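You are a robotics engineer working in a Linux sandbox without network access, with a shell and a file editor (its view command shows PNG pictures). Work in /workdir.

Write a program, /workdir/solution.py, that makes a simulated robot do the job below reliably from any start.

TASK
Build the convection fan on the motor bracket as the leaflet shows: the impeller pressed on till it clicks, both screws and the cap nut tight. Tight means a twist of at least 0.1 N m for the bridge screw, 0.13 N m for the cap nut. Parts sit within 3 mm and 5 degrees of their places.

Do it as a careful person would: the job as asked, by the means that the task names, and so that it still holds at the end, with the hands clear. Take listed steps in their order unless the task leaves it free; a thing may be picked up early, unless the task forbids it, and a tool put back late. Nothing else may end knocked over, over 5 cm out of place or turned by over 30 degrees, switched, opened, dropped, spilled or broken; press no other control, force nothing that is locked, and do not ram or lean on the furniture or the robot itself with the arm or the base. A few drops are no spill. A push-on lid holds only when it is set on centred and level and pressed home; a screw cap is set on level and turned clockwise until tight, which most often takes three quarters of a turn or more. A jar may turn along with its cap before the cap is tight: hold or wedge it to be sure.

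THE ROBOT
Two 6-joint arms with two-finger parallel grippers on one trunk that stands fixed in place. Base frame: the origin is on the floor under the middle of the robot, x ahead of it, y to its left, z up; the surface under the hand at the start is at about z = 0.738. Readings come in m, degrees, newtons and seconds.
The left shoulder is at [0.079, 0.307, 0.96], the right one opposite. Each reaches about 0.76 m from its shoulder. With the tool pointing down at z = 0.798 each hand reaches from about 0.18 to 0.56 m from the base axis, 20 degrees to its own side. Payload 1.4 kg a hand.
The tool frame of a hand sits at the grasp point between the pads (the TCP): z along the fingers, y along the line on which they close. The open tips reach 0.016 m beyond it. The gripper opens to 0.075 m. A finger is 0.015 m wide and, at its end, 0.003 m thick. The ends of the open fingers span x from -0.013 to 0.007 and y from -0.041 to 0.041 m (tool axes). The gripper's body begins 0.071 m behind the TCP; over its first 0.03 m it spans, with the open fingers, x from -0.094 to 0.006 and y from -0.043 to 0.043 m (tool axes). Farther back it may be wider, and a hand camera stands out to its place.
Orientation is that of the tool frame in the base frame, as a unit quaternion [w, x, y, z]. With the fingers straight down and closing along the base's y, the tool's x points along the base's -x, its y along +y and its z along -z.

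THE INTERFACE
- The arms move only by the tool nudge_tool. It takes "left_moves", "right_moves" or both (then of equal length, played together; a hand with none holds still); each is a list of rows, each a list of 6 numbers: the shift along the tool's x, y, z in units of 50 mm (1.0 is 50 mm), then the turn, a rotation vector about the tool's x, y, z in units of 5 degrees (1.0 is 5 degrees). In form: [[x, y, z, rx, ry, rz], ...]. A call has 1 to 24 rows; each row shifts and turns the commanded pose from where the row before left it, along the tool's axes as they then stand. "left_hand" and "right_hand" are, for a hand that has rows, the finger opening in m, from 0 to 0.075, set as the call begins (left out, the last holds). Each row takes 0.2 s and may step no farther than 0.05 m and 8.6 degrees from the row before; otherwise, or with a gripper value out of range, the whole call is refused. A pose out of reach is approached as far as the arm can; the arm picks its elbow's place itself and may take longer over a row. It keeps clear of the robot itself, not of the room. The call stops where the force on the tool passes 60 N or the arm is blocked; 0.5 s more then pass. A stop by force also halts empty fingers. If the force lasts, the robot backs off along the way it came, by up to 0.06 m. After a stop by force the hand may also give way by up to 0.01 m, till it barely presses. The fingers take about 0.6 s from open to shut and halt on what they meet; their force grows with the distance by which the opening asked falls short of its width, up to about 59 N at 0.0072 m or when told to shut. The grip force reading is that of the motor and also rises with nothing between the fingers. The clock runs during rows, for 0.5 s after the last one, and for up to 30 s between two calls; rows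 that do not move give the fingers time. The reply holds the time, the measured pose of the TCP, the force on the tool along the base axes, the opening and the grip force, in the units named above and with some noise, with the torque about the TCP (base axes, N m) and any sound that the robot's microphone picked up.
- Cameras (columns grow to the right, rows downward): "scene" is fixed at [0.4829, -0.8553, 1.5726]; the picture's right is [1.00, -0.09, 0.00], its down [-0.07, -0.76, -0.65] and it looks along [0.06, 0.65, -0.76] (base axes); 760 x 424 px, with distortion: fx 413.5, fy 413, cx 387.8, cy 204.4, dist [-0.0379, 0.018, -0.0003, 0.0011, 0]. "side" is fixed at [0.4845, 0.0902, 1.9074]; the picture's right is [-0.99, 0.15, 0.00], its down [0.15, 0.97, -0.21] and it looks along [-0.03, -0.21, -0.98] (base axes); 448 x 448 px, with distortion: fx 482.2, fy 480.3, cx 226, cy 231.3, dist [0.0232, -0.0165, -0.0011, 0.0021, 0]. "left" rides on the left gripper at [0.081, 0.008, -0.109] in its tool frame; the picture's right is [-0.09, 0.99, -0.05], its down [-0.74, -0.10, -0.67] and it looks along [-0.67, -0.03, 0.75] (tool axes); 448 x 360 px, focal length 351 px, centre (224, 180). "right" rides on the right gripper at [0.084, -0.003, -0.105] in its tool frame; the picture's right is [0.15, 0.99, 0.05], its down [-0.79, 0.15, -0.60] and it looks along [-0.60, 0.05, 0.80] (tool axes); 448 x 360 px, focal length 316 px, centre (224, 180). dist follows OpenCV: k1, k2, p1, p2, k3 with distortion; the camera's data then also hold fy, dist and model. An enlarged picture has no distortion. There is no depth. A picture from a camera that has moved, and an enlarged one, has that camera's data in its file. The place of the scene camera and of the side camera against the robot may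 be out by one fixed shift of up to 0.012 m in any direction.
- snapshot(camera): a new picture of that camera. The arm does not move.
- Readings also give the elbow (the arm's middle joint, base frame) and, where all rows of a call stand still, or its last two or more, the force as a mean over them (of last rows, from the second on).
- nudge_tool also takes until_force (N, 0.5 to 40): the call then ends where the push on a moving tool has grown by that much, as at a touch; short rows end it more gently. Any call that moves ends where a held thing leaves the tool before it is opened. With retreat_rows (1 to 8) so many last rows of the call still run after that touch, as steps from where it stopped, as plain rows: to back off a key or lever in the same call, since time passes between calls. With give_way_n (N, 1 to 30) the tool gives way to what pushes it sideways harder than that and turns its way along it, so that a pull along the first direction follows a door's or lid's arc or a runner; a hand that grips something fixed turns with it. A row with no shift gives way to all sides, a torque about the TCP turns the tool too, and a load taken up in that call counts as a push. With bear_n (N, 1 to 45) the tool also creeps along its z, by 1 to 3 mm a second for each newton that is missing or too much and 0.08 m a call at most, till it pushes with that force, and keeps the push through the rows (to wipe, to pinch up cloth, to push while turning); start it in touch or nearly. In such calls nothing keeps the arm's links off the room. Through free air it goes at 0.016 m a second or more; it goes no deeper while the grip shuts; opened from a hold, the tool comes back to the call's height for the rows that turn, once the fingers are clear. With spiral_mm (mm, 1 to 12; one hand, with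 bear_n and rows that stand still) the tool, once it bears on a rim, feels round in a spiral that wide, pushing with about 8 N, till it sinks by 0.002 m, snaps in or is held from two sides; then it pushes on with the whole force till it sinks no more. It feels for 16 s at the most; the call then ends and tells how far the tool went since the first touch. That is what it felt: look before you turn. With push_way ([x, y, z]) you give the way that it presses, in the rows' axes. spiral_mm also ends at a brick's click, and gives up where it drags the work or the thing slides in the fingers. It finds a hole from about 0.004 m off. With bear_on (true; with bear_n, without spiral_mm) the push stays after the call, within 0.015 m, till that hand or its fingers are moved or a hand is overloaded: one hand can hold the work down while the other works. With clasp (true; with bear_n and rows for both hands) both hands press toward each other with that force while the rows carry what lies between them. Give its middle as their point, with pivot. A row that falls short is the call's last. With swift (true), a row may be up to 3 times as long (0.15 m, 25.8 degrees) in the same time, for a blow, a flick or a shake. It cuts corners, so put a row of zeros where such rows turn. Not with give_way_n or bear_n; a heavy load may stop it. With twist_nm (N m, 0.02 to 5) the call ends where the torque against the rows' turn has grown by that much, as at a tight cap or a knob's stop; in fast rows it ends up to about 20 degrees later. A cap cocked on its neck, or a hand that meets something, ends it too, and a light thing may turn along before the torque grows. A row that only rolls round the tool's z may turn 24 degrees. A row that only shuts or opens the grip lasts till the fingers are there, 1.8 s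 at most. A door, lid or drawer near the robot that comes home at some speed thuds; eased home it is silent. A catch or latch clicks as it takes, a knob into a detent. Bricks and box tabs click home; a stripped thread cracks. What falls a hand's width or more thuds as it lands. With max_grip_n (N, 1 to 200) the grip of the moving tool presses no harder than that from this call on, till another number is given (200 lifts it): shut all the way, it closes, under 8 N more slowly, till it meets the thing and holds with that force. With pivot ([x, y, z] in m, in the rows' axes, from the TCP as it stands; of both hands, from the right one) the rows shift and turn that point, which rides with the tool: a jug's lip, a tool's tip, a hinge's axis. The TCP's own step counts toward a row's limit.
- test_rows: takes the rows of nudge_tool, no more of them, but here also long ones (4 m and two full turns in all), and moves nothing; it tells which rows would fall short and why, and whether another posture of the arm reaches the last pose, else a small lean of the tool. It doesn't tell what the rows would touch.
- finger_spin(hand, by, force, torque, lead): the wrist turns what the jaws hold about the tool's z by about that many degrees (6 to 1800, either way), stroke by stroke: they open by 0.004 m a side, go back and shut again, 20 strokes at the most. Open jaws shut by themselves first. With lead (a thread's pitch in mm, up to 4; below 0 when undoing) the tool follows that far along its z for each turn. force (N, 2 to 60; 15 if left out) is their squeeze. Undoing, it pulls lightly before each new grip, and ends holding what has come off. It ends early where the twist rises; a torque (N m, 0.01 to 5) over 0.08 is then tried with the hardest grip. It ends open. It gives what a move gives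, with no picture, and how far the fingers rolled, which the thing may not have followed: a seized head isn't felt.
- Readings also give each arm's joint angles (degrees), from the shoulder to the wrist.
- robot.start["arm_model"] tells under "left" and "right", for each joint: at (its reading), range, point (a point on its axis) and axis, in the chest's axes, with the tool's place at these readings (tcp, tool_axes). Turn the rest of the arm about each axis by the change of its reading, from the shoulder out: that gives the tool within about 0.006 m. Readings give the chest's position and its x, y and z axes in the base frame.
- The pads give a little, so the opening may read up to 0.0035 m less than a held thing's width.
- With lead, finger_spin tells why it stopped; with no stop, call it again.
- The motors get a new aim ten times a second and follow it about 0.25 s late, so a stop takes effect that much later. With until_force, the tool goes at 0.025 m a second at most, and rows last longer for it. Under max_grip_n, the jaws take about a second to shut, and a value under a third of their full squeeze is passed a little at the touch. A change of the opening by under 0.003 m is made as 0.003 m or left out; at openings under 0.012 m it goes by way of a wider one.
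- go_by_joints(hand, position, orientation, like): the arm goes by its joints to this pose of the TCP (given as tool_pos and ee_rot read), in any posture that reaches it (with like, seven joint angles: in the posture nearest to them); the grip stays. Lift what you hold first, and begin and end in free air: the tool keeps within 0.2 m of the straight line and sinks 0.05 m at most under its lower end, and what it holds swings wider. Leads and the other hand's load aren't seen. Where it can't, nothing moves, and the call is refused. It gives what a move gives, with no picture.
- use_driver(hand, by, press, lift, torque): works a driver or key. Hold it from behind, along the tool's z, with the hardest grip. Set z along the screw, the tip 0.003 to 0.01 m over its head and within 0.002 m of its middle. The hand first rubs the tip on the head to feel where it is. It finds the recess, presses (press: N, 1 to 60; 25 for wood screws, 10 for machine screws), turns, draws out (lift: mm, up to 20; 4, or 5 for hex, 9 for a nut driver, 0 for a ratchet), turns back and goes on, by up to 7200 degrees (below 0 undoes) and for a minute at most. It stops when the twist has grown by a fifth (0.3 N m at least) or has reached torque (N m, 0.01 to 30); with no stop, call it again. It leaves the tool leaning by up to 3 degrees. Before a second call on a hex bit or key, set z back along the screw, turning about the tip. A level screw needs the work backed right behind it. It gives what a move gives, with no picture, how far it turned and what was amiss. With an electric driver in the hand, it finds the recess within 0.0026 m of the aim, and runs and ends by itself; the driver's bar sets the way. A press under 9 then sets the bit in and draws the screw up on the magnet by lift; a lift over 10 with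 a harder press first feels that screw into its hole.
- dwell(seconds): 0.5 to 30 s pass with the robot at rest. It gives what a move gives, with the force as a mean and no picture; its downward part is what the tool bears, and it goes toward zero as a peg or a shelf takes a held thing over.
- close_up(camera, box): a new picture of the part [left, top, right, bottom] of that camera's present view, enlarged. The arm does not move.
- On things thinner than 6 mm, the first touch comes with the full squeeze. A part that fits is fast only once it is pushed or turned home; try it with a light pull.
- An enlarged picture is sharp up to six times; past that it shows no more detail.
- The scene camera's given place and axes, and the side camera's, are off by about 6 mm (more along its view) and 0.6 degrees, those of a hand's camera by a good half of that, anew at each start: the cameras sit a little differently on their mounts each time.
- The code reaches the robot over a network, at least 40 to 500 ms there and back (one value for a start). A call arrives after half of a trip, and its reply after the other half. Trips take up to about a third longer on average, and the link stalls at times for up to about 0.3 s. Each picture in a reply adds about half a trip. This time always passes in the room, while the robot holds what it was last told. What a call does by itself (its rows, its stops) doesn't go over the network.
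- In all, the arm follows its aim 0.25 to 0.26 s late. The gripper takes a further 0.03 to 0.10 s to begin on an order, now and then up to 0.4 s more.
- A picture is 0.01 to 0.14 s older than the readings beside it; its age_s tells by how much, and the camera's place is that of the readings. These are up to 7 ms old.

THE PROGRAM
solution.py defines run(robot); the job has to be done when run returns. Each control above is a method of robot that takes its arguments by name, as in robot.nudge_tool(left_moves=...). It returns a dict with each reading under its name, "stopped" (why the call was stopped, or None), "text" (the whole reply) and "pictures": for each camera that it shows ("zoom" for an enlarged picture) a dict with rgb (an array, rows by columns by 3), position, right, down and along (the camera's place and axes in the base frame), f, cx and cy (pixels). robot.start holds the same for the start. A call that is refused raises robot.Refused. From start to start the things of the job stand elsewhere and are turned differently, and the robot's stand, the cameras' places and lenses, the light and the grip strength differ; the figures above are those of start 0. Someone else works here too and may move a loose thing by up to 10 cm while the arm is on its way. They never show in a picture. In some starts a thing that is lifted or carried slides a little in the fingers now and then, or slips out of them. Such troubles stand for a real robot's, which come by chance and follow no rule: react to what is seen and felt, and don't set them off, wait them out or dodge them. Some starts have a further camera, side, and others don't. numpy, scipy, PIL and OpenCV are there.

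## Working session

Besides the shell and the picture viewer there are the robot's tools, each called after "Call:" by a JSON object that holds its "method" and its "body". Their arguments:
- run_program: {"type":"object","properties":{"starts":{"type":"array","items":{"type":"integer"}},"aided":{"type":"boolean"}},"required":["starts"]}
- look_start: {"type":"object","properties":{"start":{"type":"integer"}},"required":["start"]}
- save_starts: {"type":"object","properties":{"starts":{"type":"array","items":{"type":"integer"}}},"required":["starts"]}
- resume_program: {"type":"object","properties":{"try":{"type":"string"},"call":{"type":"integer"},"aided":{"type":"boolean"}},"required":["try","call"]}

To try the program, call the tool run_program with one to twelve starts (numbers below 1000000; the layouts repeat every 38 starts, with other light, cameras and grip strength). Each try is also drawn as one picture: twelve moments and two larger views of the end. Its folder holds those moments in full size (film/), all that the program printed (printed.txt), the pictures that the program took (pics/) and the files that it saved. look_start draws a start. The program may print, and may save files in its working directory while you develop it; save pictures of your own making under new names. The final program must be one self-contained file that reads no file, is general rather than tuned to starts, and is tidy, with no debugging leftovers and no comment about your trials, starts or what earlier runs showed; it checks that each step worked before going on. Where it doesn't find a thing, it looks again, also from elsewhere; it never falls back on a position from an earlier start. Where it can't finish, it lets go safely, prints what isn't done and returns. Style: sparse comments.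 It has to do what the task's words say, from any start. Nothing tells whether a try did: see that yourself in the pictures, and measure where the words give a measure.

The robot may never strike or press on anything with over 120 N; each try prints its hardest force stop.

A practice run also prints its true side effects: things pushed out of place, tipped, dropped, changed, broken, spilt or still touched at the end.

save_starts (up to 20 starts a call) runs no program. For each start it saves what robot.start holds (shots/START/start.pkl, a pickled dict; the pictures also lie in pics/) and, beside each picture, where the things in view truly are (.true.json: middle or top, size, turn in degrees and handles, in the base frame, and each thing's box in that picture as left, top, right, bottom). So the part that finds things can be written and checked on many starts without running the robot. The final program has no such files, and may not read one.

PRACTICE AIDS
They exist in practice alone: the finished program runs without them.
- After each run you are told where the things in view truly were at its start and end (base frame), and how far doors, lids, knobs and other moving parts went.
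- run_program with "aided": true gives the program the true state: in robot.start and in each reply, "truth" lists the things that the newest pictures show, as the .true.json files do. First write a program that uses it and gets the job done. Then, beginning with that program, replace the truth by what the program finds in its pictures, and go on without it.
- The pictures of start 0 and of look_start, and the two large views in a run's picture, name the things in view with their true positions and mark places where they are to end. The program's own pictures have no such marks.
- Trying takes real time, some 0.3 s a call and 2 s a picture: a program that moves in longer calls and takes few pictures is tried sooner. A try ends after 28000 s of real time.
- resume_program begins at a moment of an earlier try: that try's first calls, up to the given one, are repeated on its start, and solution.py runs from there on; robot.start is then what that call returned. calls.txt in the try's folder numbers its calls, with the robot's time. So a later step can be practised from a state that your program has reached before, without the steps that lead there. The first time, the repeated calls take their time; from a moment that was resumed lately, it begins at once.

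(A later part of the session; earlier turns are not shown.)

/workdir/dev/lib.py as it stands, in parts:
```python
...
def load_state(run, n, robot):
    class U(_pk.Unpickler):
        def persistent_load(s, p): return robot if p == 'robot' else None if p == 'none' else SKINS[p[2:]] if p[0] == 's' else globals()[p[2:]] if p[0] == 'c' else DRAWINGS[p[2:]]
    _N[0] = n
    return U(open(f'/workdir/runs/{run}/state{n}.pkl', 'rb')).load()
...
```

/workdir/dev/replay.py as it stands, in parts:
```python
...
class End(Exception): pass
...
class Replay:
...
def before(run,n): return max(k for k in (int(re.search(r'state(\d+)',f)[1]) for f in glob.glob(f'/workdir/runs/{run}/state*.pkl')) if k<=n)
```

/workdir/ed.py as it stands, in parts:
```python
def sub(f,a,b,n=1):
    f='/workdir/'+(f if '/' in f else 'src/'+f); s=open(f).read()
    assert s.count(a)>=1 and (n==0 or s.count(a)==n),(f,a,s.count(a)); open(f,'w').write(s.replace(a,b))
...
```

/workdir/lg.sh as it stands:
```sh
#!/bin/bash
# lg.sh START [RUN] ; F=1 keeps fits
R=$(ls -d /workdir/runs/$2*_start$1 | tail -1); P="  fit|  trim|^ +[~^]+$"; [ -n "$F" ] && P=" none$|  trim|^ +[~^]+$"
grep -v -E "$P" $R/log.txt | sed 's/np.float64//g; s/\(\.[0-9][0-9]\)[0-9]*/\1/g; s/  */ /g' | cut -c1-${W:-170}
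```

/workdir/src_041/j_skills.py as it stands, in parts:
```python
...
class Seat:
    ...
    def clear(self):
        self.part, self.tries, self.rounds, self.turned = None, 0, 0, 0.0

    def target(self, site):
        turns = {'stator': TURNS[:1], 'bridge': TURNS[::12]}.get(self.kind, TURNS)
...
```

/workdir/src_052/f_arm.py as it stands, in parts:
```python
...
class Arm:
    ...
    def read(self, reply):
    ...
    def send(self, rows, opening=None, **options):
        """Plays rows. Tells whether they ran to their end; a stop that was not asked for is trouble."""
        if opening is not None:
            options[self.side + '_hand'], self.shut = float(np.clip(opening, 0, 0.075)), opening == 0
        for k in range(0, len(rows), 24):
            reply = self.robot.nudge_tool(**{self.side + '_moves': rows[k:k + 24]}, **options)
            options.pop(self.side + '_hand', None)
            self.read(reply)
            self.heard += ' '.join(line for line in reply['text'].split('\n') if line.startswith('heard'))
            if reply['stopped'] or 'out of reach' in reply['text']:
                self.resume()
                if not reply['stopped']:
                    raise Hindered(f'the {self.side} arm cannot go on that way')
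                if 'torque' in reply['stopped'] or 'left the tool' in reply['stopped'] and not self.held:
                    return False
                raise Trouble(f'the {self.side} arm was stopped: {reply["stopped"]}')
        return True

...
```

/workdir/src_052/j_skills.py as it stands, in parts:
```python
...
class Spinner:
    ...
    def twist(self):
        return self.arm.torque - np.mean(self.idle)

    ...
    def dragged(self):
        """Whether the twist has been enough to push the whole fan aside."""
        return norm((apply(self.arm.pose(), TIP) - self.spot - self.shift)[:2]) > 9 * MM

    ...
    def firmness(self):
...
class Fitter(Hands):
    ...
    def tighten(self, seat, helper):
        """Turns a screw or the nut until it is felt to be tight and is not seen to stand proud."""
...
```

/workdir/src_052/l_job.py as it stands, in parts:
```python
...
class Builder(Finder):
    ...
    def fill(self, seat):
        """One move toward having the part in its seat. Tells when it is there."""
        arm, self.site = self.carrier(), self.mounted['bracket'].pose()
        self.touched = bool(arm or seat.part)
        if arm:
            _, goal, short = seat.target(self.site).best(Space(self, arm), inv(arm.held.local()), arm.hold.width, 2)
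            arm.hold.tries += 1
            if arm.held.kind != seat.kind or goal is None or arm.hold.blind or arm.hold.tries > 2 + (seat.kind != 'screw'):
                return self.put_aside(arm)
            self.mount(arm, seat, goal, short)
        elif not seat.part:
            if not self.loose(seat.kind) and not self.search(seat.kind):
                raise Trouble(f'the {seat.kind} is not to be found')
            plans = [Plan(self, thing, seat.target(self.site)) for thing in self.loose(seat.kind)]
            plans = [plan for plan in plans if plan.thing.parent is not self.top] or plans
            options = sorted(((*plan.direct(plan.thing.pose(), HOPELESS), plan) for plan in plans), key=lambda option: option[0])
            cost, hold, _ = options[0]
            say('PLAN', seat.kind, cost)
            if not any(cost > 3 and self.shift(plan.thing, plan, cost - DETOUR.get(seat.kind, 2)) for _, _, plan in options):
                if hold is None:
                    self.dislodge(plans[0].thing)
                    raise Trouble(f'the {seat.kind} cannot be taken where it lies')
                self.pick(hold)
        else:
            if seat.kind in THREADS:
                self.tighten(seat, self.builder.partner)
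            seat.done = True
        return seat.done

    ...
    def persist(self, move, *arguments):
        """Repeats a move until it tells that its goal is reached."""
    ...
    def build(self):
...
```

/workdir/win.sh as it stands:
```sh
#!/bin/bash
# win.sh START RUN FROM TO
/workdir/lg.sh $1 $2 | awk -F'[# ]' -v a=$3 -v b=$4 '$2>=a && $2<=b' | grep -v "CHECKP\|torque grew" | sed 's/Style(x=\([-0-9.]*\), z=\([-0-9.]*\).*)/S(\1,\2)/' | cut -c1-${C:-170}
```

View /workdir/pics/m.png

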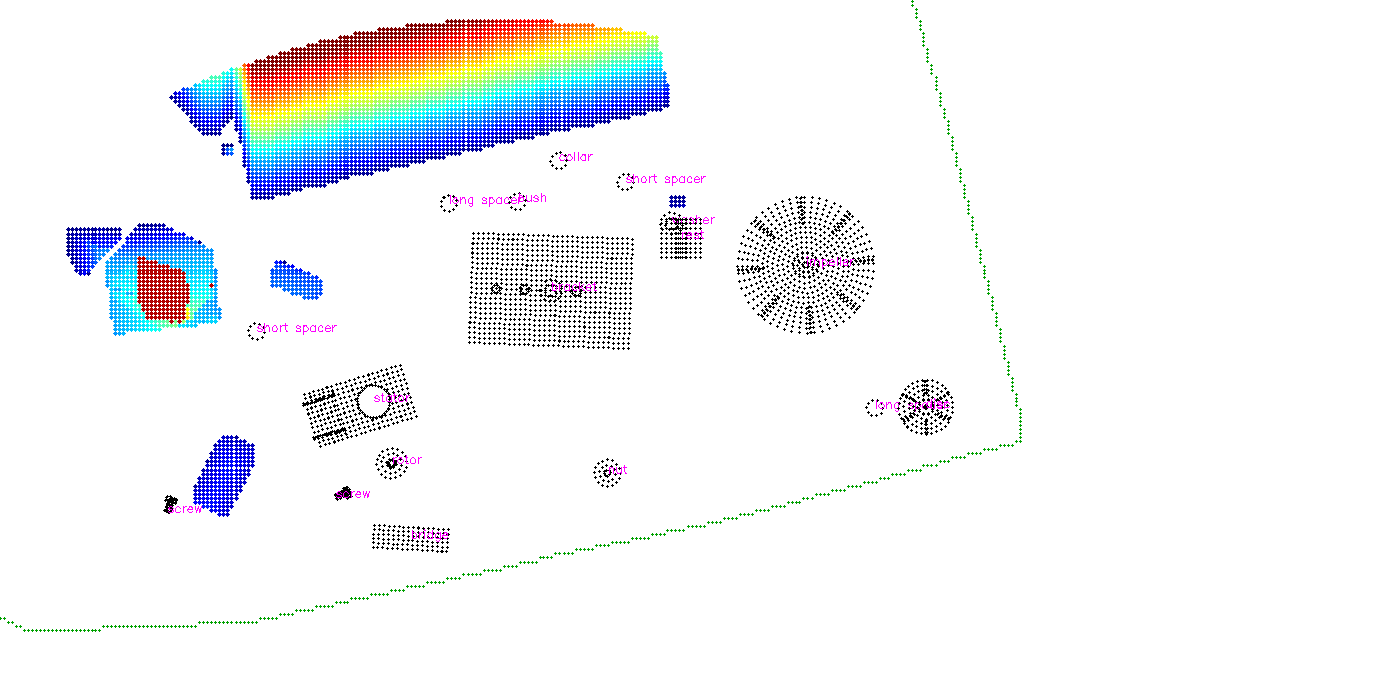

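```bash
cd /workdir && ./win.sh 101 052 505 546 | cut -c1-200; echo ...; ./win.sh 101 052 600 920 | cut -c1-150 | awk 'NR<22 || NR%3==0' | head -64
```

```text
#505 seated True [-0.65 0.69 55.67] [0.7 0.07] T(0,0,54 y-37 t0)
#505 PLAN screw 1.12
#505 PICK screw [272.63 271.84 736.44] right tilt 45.0 room 10.00 cost 0.52 S(0,13.8) q [67.46 57.02 -8.8
#513 pick miss [-0.35 -0.15 0.58]
#514 width 9.4 53.8 [([482, 452, 742], 71.0, 76), ([276, 261, 742], -53.0, 76)]
#515 MOUNT screw right short 0.0 q [ 63.61 53.2 -15.44 64.87 26.5 -59.55]
#520 touch [ 1.1 -0.84 -0.09] [-0.2, 0.2, 3.4]
#524 peck screw [-0.5 -1.9 -4.12] [-0.6, -0.8, 0.8] T(-26,-1,59 y-37 t3)
#525 slid 0.0 [ 0.43 -1.73 0.14] [-2.2, 2.3, 5.3] T(-24,-2,58 y-37 t2)
#528 bedded [ 0.41 -1.34 1.14] T(-24,-1,59 y-37 t2)
#544 unseen T(-122,-1,-4 y102 t76)
#544 TROUBLE the screw is not where it should be [([482, 452, 742], 71.0, 76), ([267, 53, 742], 102.0, 76)]
#546 SEARCH screw [array([ 0.34, -0. , 0.8 ])] False [([482, 452, 742], 71.0, 76), ([267, 53, 742], 102.0, 76)]
...
#600 peck screw [-1.01 1.2 -4.11] [0.0, 0.8, 1.2] T(-27,-0,60 y-37 t2)
#601 slid 0.0 [ 0.34 -0.15 0.12] [-2.0, 3.8, 8.2] T(-26,0,58 y-36 t0)
#601 bedded [ 0.34 -0.15 0.12] T(-26,0,58 y-36 t0)
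#607 seated True [-25.89 0.24 56.05] [-0.14 0.27] T(-26,0,56 y-36 t0)
#607 STEADY left ((-0.06), 0.04) [-45.84 50. -90. ] 1.16 [-18.94 38.82 40.18 -16.44 46.41 -30.72]
#612 steady [-67.41 45.32 9.27] [0.1, -0.7, 5.8] [([365, -20, 767], -37.0, 0)]
#612 TIGHTEN right 155.63 83.63
#616 shifted screw False
#623 regrip [-4.21 -0.76 17.04] [0. 0. 0.] 9.4 54.0
#624 stroke True 68 0.19 [-0.81 -2.39 0.69] 9.4 0.02 T(-26,0,56 y-108 t0) 81.0 [([365, -20, 767], -37.0, 0)]
#629 regrip [-4.09 -0.53 17.22] [-0.38 -0.32 -0.35] 9.4 53.8
#630 stroke True 67 0.38 [-0.98 -2.11 0.25] 9.4 0.02 T(-26,0,56 y-175 t0) 81.0 [([365, -20, 767], -37.0, 0)]
#635 regrip [-3.87 -0.12 17.34] [-0.68 -0.55 -0.47] 9.7 53.9
#636 stroke True 67 0.56 [-1.16 -2.56 0.45] 9.7 0.05 T(-26,0,56 y115 t0) 81.0 [([365, -20, 767], -37.0, 0)]
#641 regrip [-2.28 0.33 17.67] [-0.85 -0.59 -0.69] 9.4 53.7
#642 stroke True 67 0.75 [-0.9 -1.43 0.49] 9.4 0.06 T(-26,0,55 y44 t0) 81.0 [([365, -20, 767], -37.0, 0)]
#648 regrip [-3.27 0.08 17.77] [-0.8 -0.44 -0.94] 9.4 53.5
#649 stroke True 66 0.93 [-1. -1.64 0.24] 9.4 0.03 T(-26,0,55 y-25 t0) 81.0 [([365, -20, 767], -37.0, 0)]
#654 regrip [-4.15 -0.19 17.93] [-0.85 -0.4 -1.06] 9.7 53.9
#655 stroke True 66 1.12 [-1.55 -2.33 0.18] 9.7 0.06 T(-26,0,55 y-94 t0) 81.0 [([365, -20, 767], -37.0, 0)]
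#660 regrip [-3.21 0.14 18.31] [-1.14 -0.47 -1.15] 9.4 54.5
#667 stroke True 66 1.48 [-1.19 -0.57 0.39] 9.4 0.06 T(-26,0,55 y126 t0) 80.0 [([365, -20, 767], -37.0, 0)]
#683 STEADY left ((-0.06), 0.04) [-45.84 50. -90. ] 1.16 [-19.13 38.81 40.9 -17.62 46.41 -31.05]
#698 regrip [-1.71 -0.52 17.52] [0. 0. 0.] 9.4 54.1
#704 stroke True 36 1.68 [-1.22 -2.86 0.79] 9.4 0.04 T(-26,-1,54 y50 t0) 80.0 [([364, -20, 767], -37.0, 0)]
#712 regrip [-0.34 0.12 18.63] [-1.37 -0.35 -1.3 ] 9.4 54.0
#720 stroke True 36 1.98 [-1.49 -2.85 0.92] 9.4 0.05 T(-26,0,54 y-64 t0) 80.0 [([364, -21, 767], -37.0, 0)]
#731 regrip [-1.64 -0.33 19.52] [-2.12 -0.29 -2. ] 9.4 54.7
#738 stroke True 35 2.27 [-2.21 -2.56 0.73] 9.4 0.03 T(-26,0,54 y-178 t0) 80.0 [([363, -21, 767], -37.0, 0)]
#750 regrip [-0.98 -0.33 19.25] [-2.37 -0.44 -2. ] 9.4 54.0
#756 stroke True 36 2.57 [-2.37 -2.04 0.98] 9.4 0.04 T(-26,-1,53 y68 t0) 80.0 [([363, -21, 767], -37.0, 0)]
#767 regrip [-0.08 -0.31 19.21] [-2.75 -0.66 -2. ] 9.4 54.2
#774 stroke True 35 2.87 [-3.06 -1.65 0.79] 9.4 0.03 T(-26,1,53 y-45 t0) 80.0 [([362, -22, 767], -37.0, 0)]
#782 regrip [-1.77 0.14 19.21] [-3.44 -1.05 -2. ] 9.4 53.6
#789 stroke True 35 3.17 [-3.64 -3.07 0.81] 9.4 0.05 T(-26,0,53 y-158 t0) 80.0 [([362, -22, 767], -37.0, 0)]
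#800 regrip [-1.38 0.17 19.54] [-3.94 -1.36 -2. ] 9.4 54.1
#807 stroke True 35 3.46 [-3.79 -3.26 0.81] 9.4 0.03 T(-25,-0,52 y91 t0) 80.0 [([361, -22, 767], -37.0, 0)]
#817 regrip [-1.23 -0.13 19.44] [-4. -1.61 -2. ] 9.7 54.3
#824 stroke True 35 3.76 [-4.12 -4.03 0.95] 9.4 0.05 T(-26,1,52 y-23 t0) 81.0 [([361, -23, 767], -36.0, 0)]
#833 regrip [-1.37 -1.19 19.19] [-4. -2.26 -2. ] 9.4 54.1
#839 stroke True 36 4.05 [-4.92 -5.06 0.75] 9.4 0.05 T(-26,1,52 y-138 t0) 81.0 [([361, -23, 767], -36.0, 0)]
#848 regrip [-0.64 -0.23 19.38] [-4. -3.54 -2. ] 9.4 53.8
#854 stroke True 35 4.35 [-4.96 -5.55 0.75] 9.4 0.01 T(-26,1,52 y107 t0) 81.0 [([360, -23, 767], -36.0, 0)]
#865 regrip [-3.35 -0.38 19.25] [-4. -4. -2.] 9.4 54.2
#872 stroke True 35 4.64 [-5.13 -7.07 0.7 ] 9.4 0.09 T(-26,1,51 y-4 t0) 81.0 [([360, -23, 767], -36.0, 0)]
#884 regrip [-2.94 -0.38 19.13] [-4. -4. -2.] 9.4 53.7
#891 stroke False 34 4.93 [-5.81 -7.45 0.49] 9.4 0.19 T(-26,-0,51 y-92 t0) 81.0 [([360, -23, 767], -36.0, 0)]
#903 regrip [-2.37 -1.11 18.79] [-4. -4. -2.] 9.4 53.8
#909 stroke False 34 5.21 [-6.51 -4.6 1.14] 9.0 0.26 T(-26,-0,51 y-137 t0) 81.0 [([359, -23, 767], -36.0, 0)]
#916 Traceback (most recent call last):
```

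```bash
cd /workdir && cat dev/bed.py | head -20; grep -n "bedded" -B32 -A12 src/j_skills.py | cut -d- -f2- | cut -c1-170 | tail -75; for r in 048 049 050 052; do for L in runs/${r}_start*/log.txt; do grep -E "MOUNT|bedded|seated|unseen|TROUBLE" $L | awk -v L=${L:5:12} '/MOUNT/{s=($3=="screw")} s&&/bedded/{b=$0;getline; print L,b,"=>",$2,$3,$NF}'; done; done | sed 's/\[ */[/; s/  */ /g; s/ \]/]/' | awk '{z=$6; sub(/\]/,"",z); print z,$0}' | sort -g | awk '{a[NR]=$0} END{print NR; for(i=1;i<=NR;i++) if(i>NR-14 || a[i]!~/seated True/) print a[i]}' | cut -c1-130
```

```text
import re,sys,glob
rows=[]
for r in sys.argv[1:]:
  for d in sorted(glob.glob(f'runs/{r}_start*')):
    L=open(d+'/log.txt').read().replace('np.float64','').split('\n')
    m=None
    for i,l in enumerate(L):
        if 'MOUNT screw' in l: m=l
        if ' slid ' in l: sl=l
        if 'bedded' in l:
            nx=next((x for x in L[i:] if ' seated ' in x or 'unseen' in x or 'TROUBLE' in x),'')
            f=lambda s:re.sub(r'\s+',' ',re.sub(r'(\.\d)\d+',r'\1',s))
            q=[float(v) for v in m.split('q')[-1].strip(' []').split()]
            print(d[5:].replace('start',''), 'sh',m.split('short')[1].split()[0][:3], 'F',f(sl.split('] [')[1].split(']')[0]), f(l.split('bedded')[1]), '|', f(nx.split(' ',1)[1])[:12], f(nx[nx.rfind('T('):]))
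        arm.trim(thing.local()[:3, 3], home, 0.6 * MM, tries=3)
        miss = thing.place() - home
        if miss[2] > 1.2 * MM and norm(miss[:2]) > 1.1 * MM:
            say('rebed', miss / MM, arm.reply[arm.side + '_contact_force'], rel(thing))
            free = home + UP * min(miss[2] + 1.5 * MM, 4 * MM)
            arm.go(over(free, 0), free=False)
            self.inspect(arm, None, home)
            arm.trim(thing.local()[:3, 3], free, 0.4 * MM, tries=5)

    def press(self, arm, seat, over):
        """Pushes the held part on, harder and harder, till it clicks."""
        home, arm.heard = self.mounted['bracket'].place(seat.place), ''
        for push in range(8, 63, 6):
            arm.send(arm.rows_to(arm.command(arm.joints(over(home, (arm.held.place() - home)[2])), push=push)) + [STILL])
            say('press', push, (arm.held.place() - home) / MM, arm.reply[arm.side + '_contact_force'], rel(arm.held))
            if 'click' in arm.heard or 'snap' in arm.heard:
                return True
        return False

    def mount(self, arm, seat, goal, short):
        thing, bracket, screw = arm.held, self.mounted['bracket'], seat.kind == 'screw'
        goal = inv(bracket.pose()) @ goal

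        def over(point, height):
            return pose(point + UP * height, (bracket.pose() @ goal)[:3, :3]) @ inv(thing.local())
        say('MOUNT', thing.kind, arm.side, 'short', short / MM, 'q', arm.joints(over(bracket.place(seat.place), 0)) / DEG)
        self.thread(arm, seat, over)
        left = self.slide(arm, seat, over, short)
        if left > min(short + 2.5 * MM, 4.5 * MM) if thing.kind in THREADS else left > seat.top - seat.place[2] - 4 * MM:
            raise Trouble(f'the {thing.kind} does not go in far enough')
        if screw:
            self.bed(arm, bracket.place(seat.place + UP * min(short, left)), over)
 bracket.place(seat.place)) / MM, rel(thing))
        clicked = thing.kind != 'impeller' or self.press(arm, seat, over)
        self.release(arm)
        self.assume(thing, seat.place, 0 if thing.kind in KEYED else yaw_of(goal), 2)
        if seat.guide == 'rotor' or thing.kind == 'stator':
            self.mounted['rotor'].loosen(self.mounted['rotor'].doubt(deviations(0.05, 0, 0.5, 0)))
        seen = self.seated(arm, thing, seat.place[2] + (3 * MM if clicked else MM), *((3, 30) if screw else (10, 14)))
        say('seated', seen, thing.local()[:3, 3] / MM, thing.local()[:2, 2] / DEG, rel(thing))
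        if not seen:
            raise Trouble(f'the {thing.kind} is not home')
        seat.awry = screw and thing.local()[2, 2] < 0.99  # the jaws that turn it will stand it up
        self.assume(thing, seat.place, 0 if thing.kind in KEYED else yaw_of(thing.local()), 0.7)
        self.mounted[thing.kind], seat.part = thing, thing
75
-0.08 049_start79/ #768 bedded [0.46 0. -0.08] T(26,-2,59 y156 t17) => seated False t20)
0.4 049_start81/ #578 bedded [0.73 0.98 0.4] T(-28,-1,59 y117 t39) => seated False t27)
1.14 052_start101 #528 bedded [0.41 -1.34 1.14] T(-24,-1,59 y-37 t2) => unseen T(-122,-1,-4 t76)
1.54 048_start53/ #480 bedded [-3.19 -1.47 1.54] T(-27,3,59 y128 t8) => seated False t26)
1.97 049_start79/ #724 bedded [-0.26 -0.33 1.97] T(26,-1,59 y91 t0) => seated False t18)
2.89 050_start91/ #481 bedded [0.03 -0.33 2.89] T(-26,-2,61 y169 t3) => seated True t20)
2.95 049_start77/ #457 bedded [-0.03 -0.09 2.95] T(-26,-0,61 y68 t0) => seated True t0)
3. 049_start78/ #466 bedded [-0.69 0.25 3.] T(-26,1,64 y-166 t2) => seated True t0)
3.06 049_start81/ #502 bedded [0.07 0.29 3.06] T(-26,2,60 y96 t1) => seated False t25)
3.08 049_start65/ #778 bedded [-1.11 -1.1 3.08] T(27,-0,62 y-30 t2) => seated True t0)
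3.17 049_start83/ #646 bedded [-0.08 0.02 3.17] T(-26,-1,62 y28 t1) => seated True t0)
3.26 048_start63/ #1237 bedded [1.94 -1.36 3.26] T(27,1,62 y-65 t1) => seated True t0)
3.27 050_start86/ #496 bedded [-0.43 0.56 3.27] T(-26,-0,61 y64 t2) => seated True t0)
3.36 049_start79/ #500 bedded [0.22 0.24 3.36] T(-25,-0,61 y47 t1) => seated True t0)
3.47 049_start67/ #902 bedded [0. 0.2 3.47] T(25,-1,61 y72 t1) => seated True t0)
3.6 049_start82/ #554 bedded [0.02 0.15 3.6] T(-26,-1,62 y19 t0) => seated True t0)
3.69 049_start80/ #765 bedded [0.61 0.93 3.69] T(28,-1,63 y27 t1) => seated False t21)
4.07 049_start76/ #469 bedded [0.17 -0.17 4.07] T(-27,0,64 y-108 t1) => seated True t0)
5.66 050_start92/ #567 bedded [0.78 -0.27 5.66] T(-25,3,64 y-23 t2) => seated True t26)
```

```bash
cd /workdir && awk '/^class Seat/,/^def leaflet/' final.py | head -24; awk '/    def tighten/,/    def proud/' final.py; grep -n "seat.felt |=" -B3 -A2 src/j_skills.py | cut -c1-170; grep -n "troubles.append" -B4 -A5 src/l_job.py | cut -c1-170; tail -14 src/l_job.py
```

```text
class Seat:
    """Where a part belongs on the bracket, and the rim of the other part at which it is threaded on."""

    def __init__(self, kind, x, z, guide, rim, top):
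        self.kind, self.guide, self.done = kind, guide, False
        self.place, self.rim, self.top = np.array([x, 0, z]) * MM, np.array([x, 0, rim]) * MM, top * MM
        self.clear()

    def clear(self):
        self.part, self.tries, self.rounds, self.turned, self.felt, self.awry = None, 0, 0, 0.0, False, False

    def target(self, site):
        turns = {'stator': TURNS[:1], 'bridge': TURNS[::12]}.get(self.kind, TURNS)
        return Target([site @ yawed(turn, self.place) for turn in turns], self.top + 0.015 - self.place[2],
                      {'screw': 60, 'rotor': 32, 'nut': 12, 'impeller': 10}.get(self.kind, 25) * DEG,
                      {'screw': 3, 'nut': 0, 'impeller': 0, 'bridge': 0}.get(self.kind, 12) * MM)


def leaflet():
    def tighten(self, seat, helper):
        """Turns a screw or the nut until it is felt to be tight and is not seen to stand proud."""
        if seat.felt and (not self.proud(None, seat) or seat.rounds > 2):
            return
        arm = self.spin(seat, helper)
        proud = self.proud(arm, seat)
        if proud and seat.awry and not seat.felt and seat.rounds > 1 and seat.part.local()[2, 3] > seat.place[2] - 2 * MM:
            seat.clear()
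            raise Trouble(f'the {seat.kind} has not taken the thread')
        if proud is not False or not seat.felt and seat.rounds < 2:
            raise Trouble(f'the {seat.kind} is not tight yet')
        if not seat.felt:
            print(f'The {seat.kind} is down, but the fingers slip on it before the full twist is felt.')
        if arm.partner.busy:
            self.park(arm)
            self.withdraw(arm.partner, 0.05)

    def proud(self, arm, seat):
359-                self.turns = self.turns[:-1]  # so early, it is the hand that meets something
360-            work = max(work + (seat.turned - before) * (min(self.twist(), 0.19) - 0.06), 0) * (seat.turned > 4.7 * TURN)
361-            self.shift[2] = np.clip(self.shift[2] - 0.5 * (apply(self.arm.pose(), TIP) - self.spot)[2], -2 * MM, 2 * MM)
362:            seat.felt |= work > 0.08
363-
364-    def drive_nut(self):
--
370-            late = seat.turned > 3.5 * TURN
371-            if self.stroke(late, twist_nm=0.14 if late else 0.25):
372-                firm += 2 if late and self.dragged() else self.firmness()
373:        seat.felt |= firm > 0
374-
375-    def firmness(self):
232-                    return
233-            except (Trouble, self.robot.Refused) as trouble:
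234-                say('TROUBLE', trouble, tr(getattr(getattr(trouble, 'thing', None), 'kind', None)))
235-                pending = trouble
236:                troubles.append(str(trouble))
237-                if troubles.count(str(trouble)) > 8:
238-                    raise
239-        raise Trouble('too many moves were in vain')
240-
241-    def build(self):
            self.park(arm)
        return True


def run(robot):
    builder = Builder(robot)
    try:
        builder.build()
    except Exception as trouble:
        print(f'Stopped: {trouble}. Not done:', ', '.join(seat.kind for seat in builder.seats if not seat.done))
    try:
        builder.persist(builder.finish)
    except (Trouble, robot.Refused) as trouble:
        print(f'The hands could not be taken clear: {trouble}')
```

```bash
cd /workdir && python3 - <<'EOF'
exec(open('/workdir/ed.py').read())
sub('j_skills.py',"        self.part, self.tries, self.rounds, self.turned, self.felt, self.awry = None, 0, 0, 0.0, False, False\n",
"        self.part, self.tries, self.rounds, self.turned = None, 0, 0, 0.0\n        self.twists, self.felt, self.awry = [], False, False\n")
sub('j_skills.py',"            seat.felt |= work > 0.08\n","            seat.twists.append(self.twist())\n            seat.felt |= work > 0.08\n")
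sub('j_skills.py',"self.dragged() else self.firmness()\n","self.dragged() else self.firmness()\n            seat.twists.append(self.twist())\n")
sub('l_job.py',"""                if troubles.count(str(trouble)) > 8:
                    raise
""","""                if troubles.count(str(trouble)) > 8:
                    raise
                print(f'Trying again: {trouble}.')
""")
sub('l_job.py',"""                self.tighten(seat, self.builder.partner)
""","""                self.tighten(seat, self.builder.partner)
                print(f'The {seat.kind} is turned home, with a twist of {max(seat.twists[-3:]):.2f} N m.')
""")
sub('f_arm.py',"""was stopped: {reply["stopped"]}')""","""was {reply["stopped"].split(";")[0]}')""")
sub('l_job.py',"""        builder.build()
""","""        builder.build()
        print('The fan is built.')
""")
EOF
./build.sh dev/full.py; cat > /tmp/t59.py <<'EOF'
exec(open('/workdir/dev/replay.py').read()); SAVE_FITS=False
run='052_start101'
class Stub(Replay):
    def __getattr__(s,name):
        f=Replay.__getattr__(s,name)
        def call(**kw):
            if _N[0]>=s.at:
                r=dict(s.C[s.at][3]); print('  stub',name,len(kw.get('right_moves',kw.get('left_moves',[]))),[k for k in kw if 'moves' in k or 'hand' in k]); s.k+=1
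                if s.k>9 or name in('snapshot','close_up'): raise End(0)
                return r
            r=dict(f(**kw))
            if _N[0]==s.at: r['text']+='\nright hand out of reach, approached'; print('injected',name,len(kw['right_moves']))
            return r
        return call
R=Stub(run); R.at=627; R.k=0
n=before(run,610); B=load_state(run,n,R); print(n,_N)
try: B.persist(B.fill,next(s for s in B.seats if not s.done))
except End: print('end')
except AttributeError as e: print(e)
EOF
sed -i 's/^try: B.persist/for s_ in B.seats: s_.twists=[]\ntry: B.persist/' /tmp/t59.py; sed -n 625,628p runs/052_start101/calls.txt; python3 /tmp/t59.py 2>&1 | grep -v "fit \|trim" | cut -c1-160 | tail -22
```

```text
625 1110.6 s nudge_tool
626 1113.6 s nudge_tool
627 1114.8 s nudge_tool
628 1116.1 s nudge_tool
607 [607]
#607 CHECKPOINT
#607 STEADY left (np.float64(-0.067), 0.044) [-45.84  50.   -90.  ] 1.1666653897578612 [-18.94  38.82  40.18 -16.44  46.41 -30.72]
#612 steady [-67.41  45.32   9.27] [0.1, -0.7, 5.8] [([365, -20, 767], -37.0, 0)]
#612 TIGHTEN right 155.63494624580582 83.6349462458058
#616 shifted screw False
#623 regrip [-4.21 -0.76 17.04] [0. 0. 0.] 9.4 54.0
#624 stroke True 68 0.19 [-0.81 -2.39  0.69] 9.4 0.02 T(-26,0,56 y-108 t0) 81.0 [([365, -20, 767], -37.0, 0)]
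injected nudge_tool 3
  stub go_by_joints 0 ['hand']
  stub go_by_joints 0 ['hand']
#627 TROUBLE the right arm cannot go on that way []
Trying again: the right arm cannot go on that way.
  stub go_by_joints 0 ['hand']
  stub nudge_tool 12 ['right_moves']
  stub nudge_tool 12 ['right_moves']
  stub nudge_tool 13 ['right_moves']
  stub nudge_tool 24 ['right_moves']
  stub nudge_tool 24 ['right_moves']
  stub nudge_tool 6 ['right_moves']
  stub go_by_joints 0 ['hand']
end
```

```bash
cd /workdir && sed -i 's/R.at=627/R.at=626/' /tmp/t59.py && python3 /tmp/t59.py 2>&1 | grep -v "fit \|trim" | cut -c1-160 | tail -14 | head -7; cp solution.py dev/debug053.py; rm -rf src_053; cp -r src src_053; cp dev/lib.py dev/lib053.py; python3 strip.py && cp final.py solution.py && md5sum solution.py && diff final_051.py solution.py | grep -c '^[<>]'
```

```text
injected nudge_tool 11
  stub go_by_joints 0 ['hand']
  stub go_by_joints 0 ['hand']
  stub nudge_tool 5 ['right_moves']
#626 TROUBLE the right arm cannot go on that way []
Trying again: the right arm cannot go on that way.
  stub go_by_joints 0 ['hand']
undefined set()
unused set()
unused attrs set()
unused local edges {'eye'}
unused local candidates {'row'}
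2753 lines; long: []
0e931274549b45f2bcc7fa189840d2d3  solution.py
43
```

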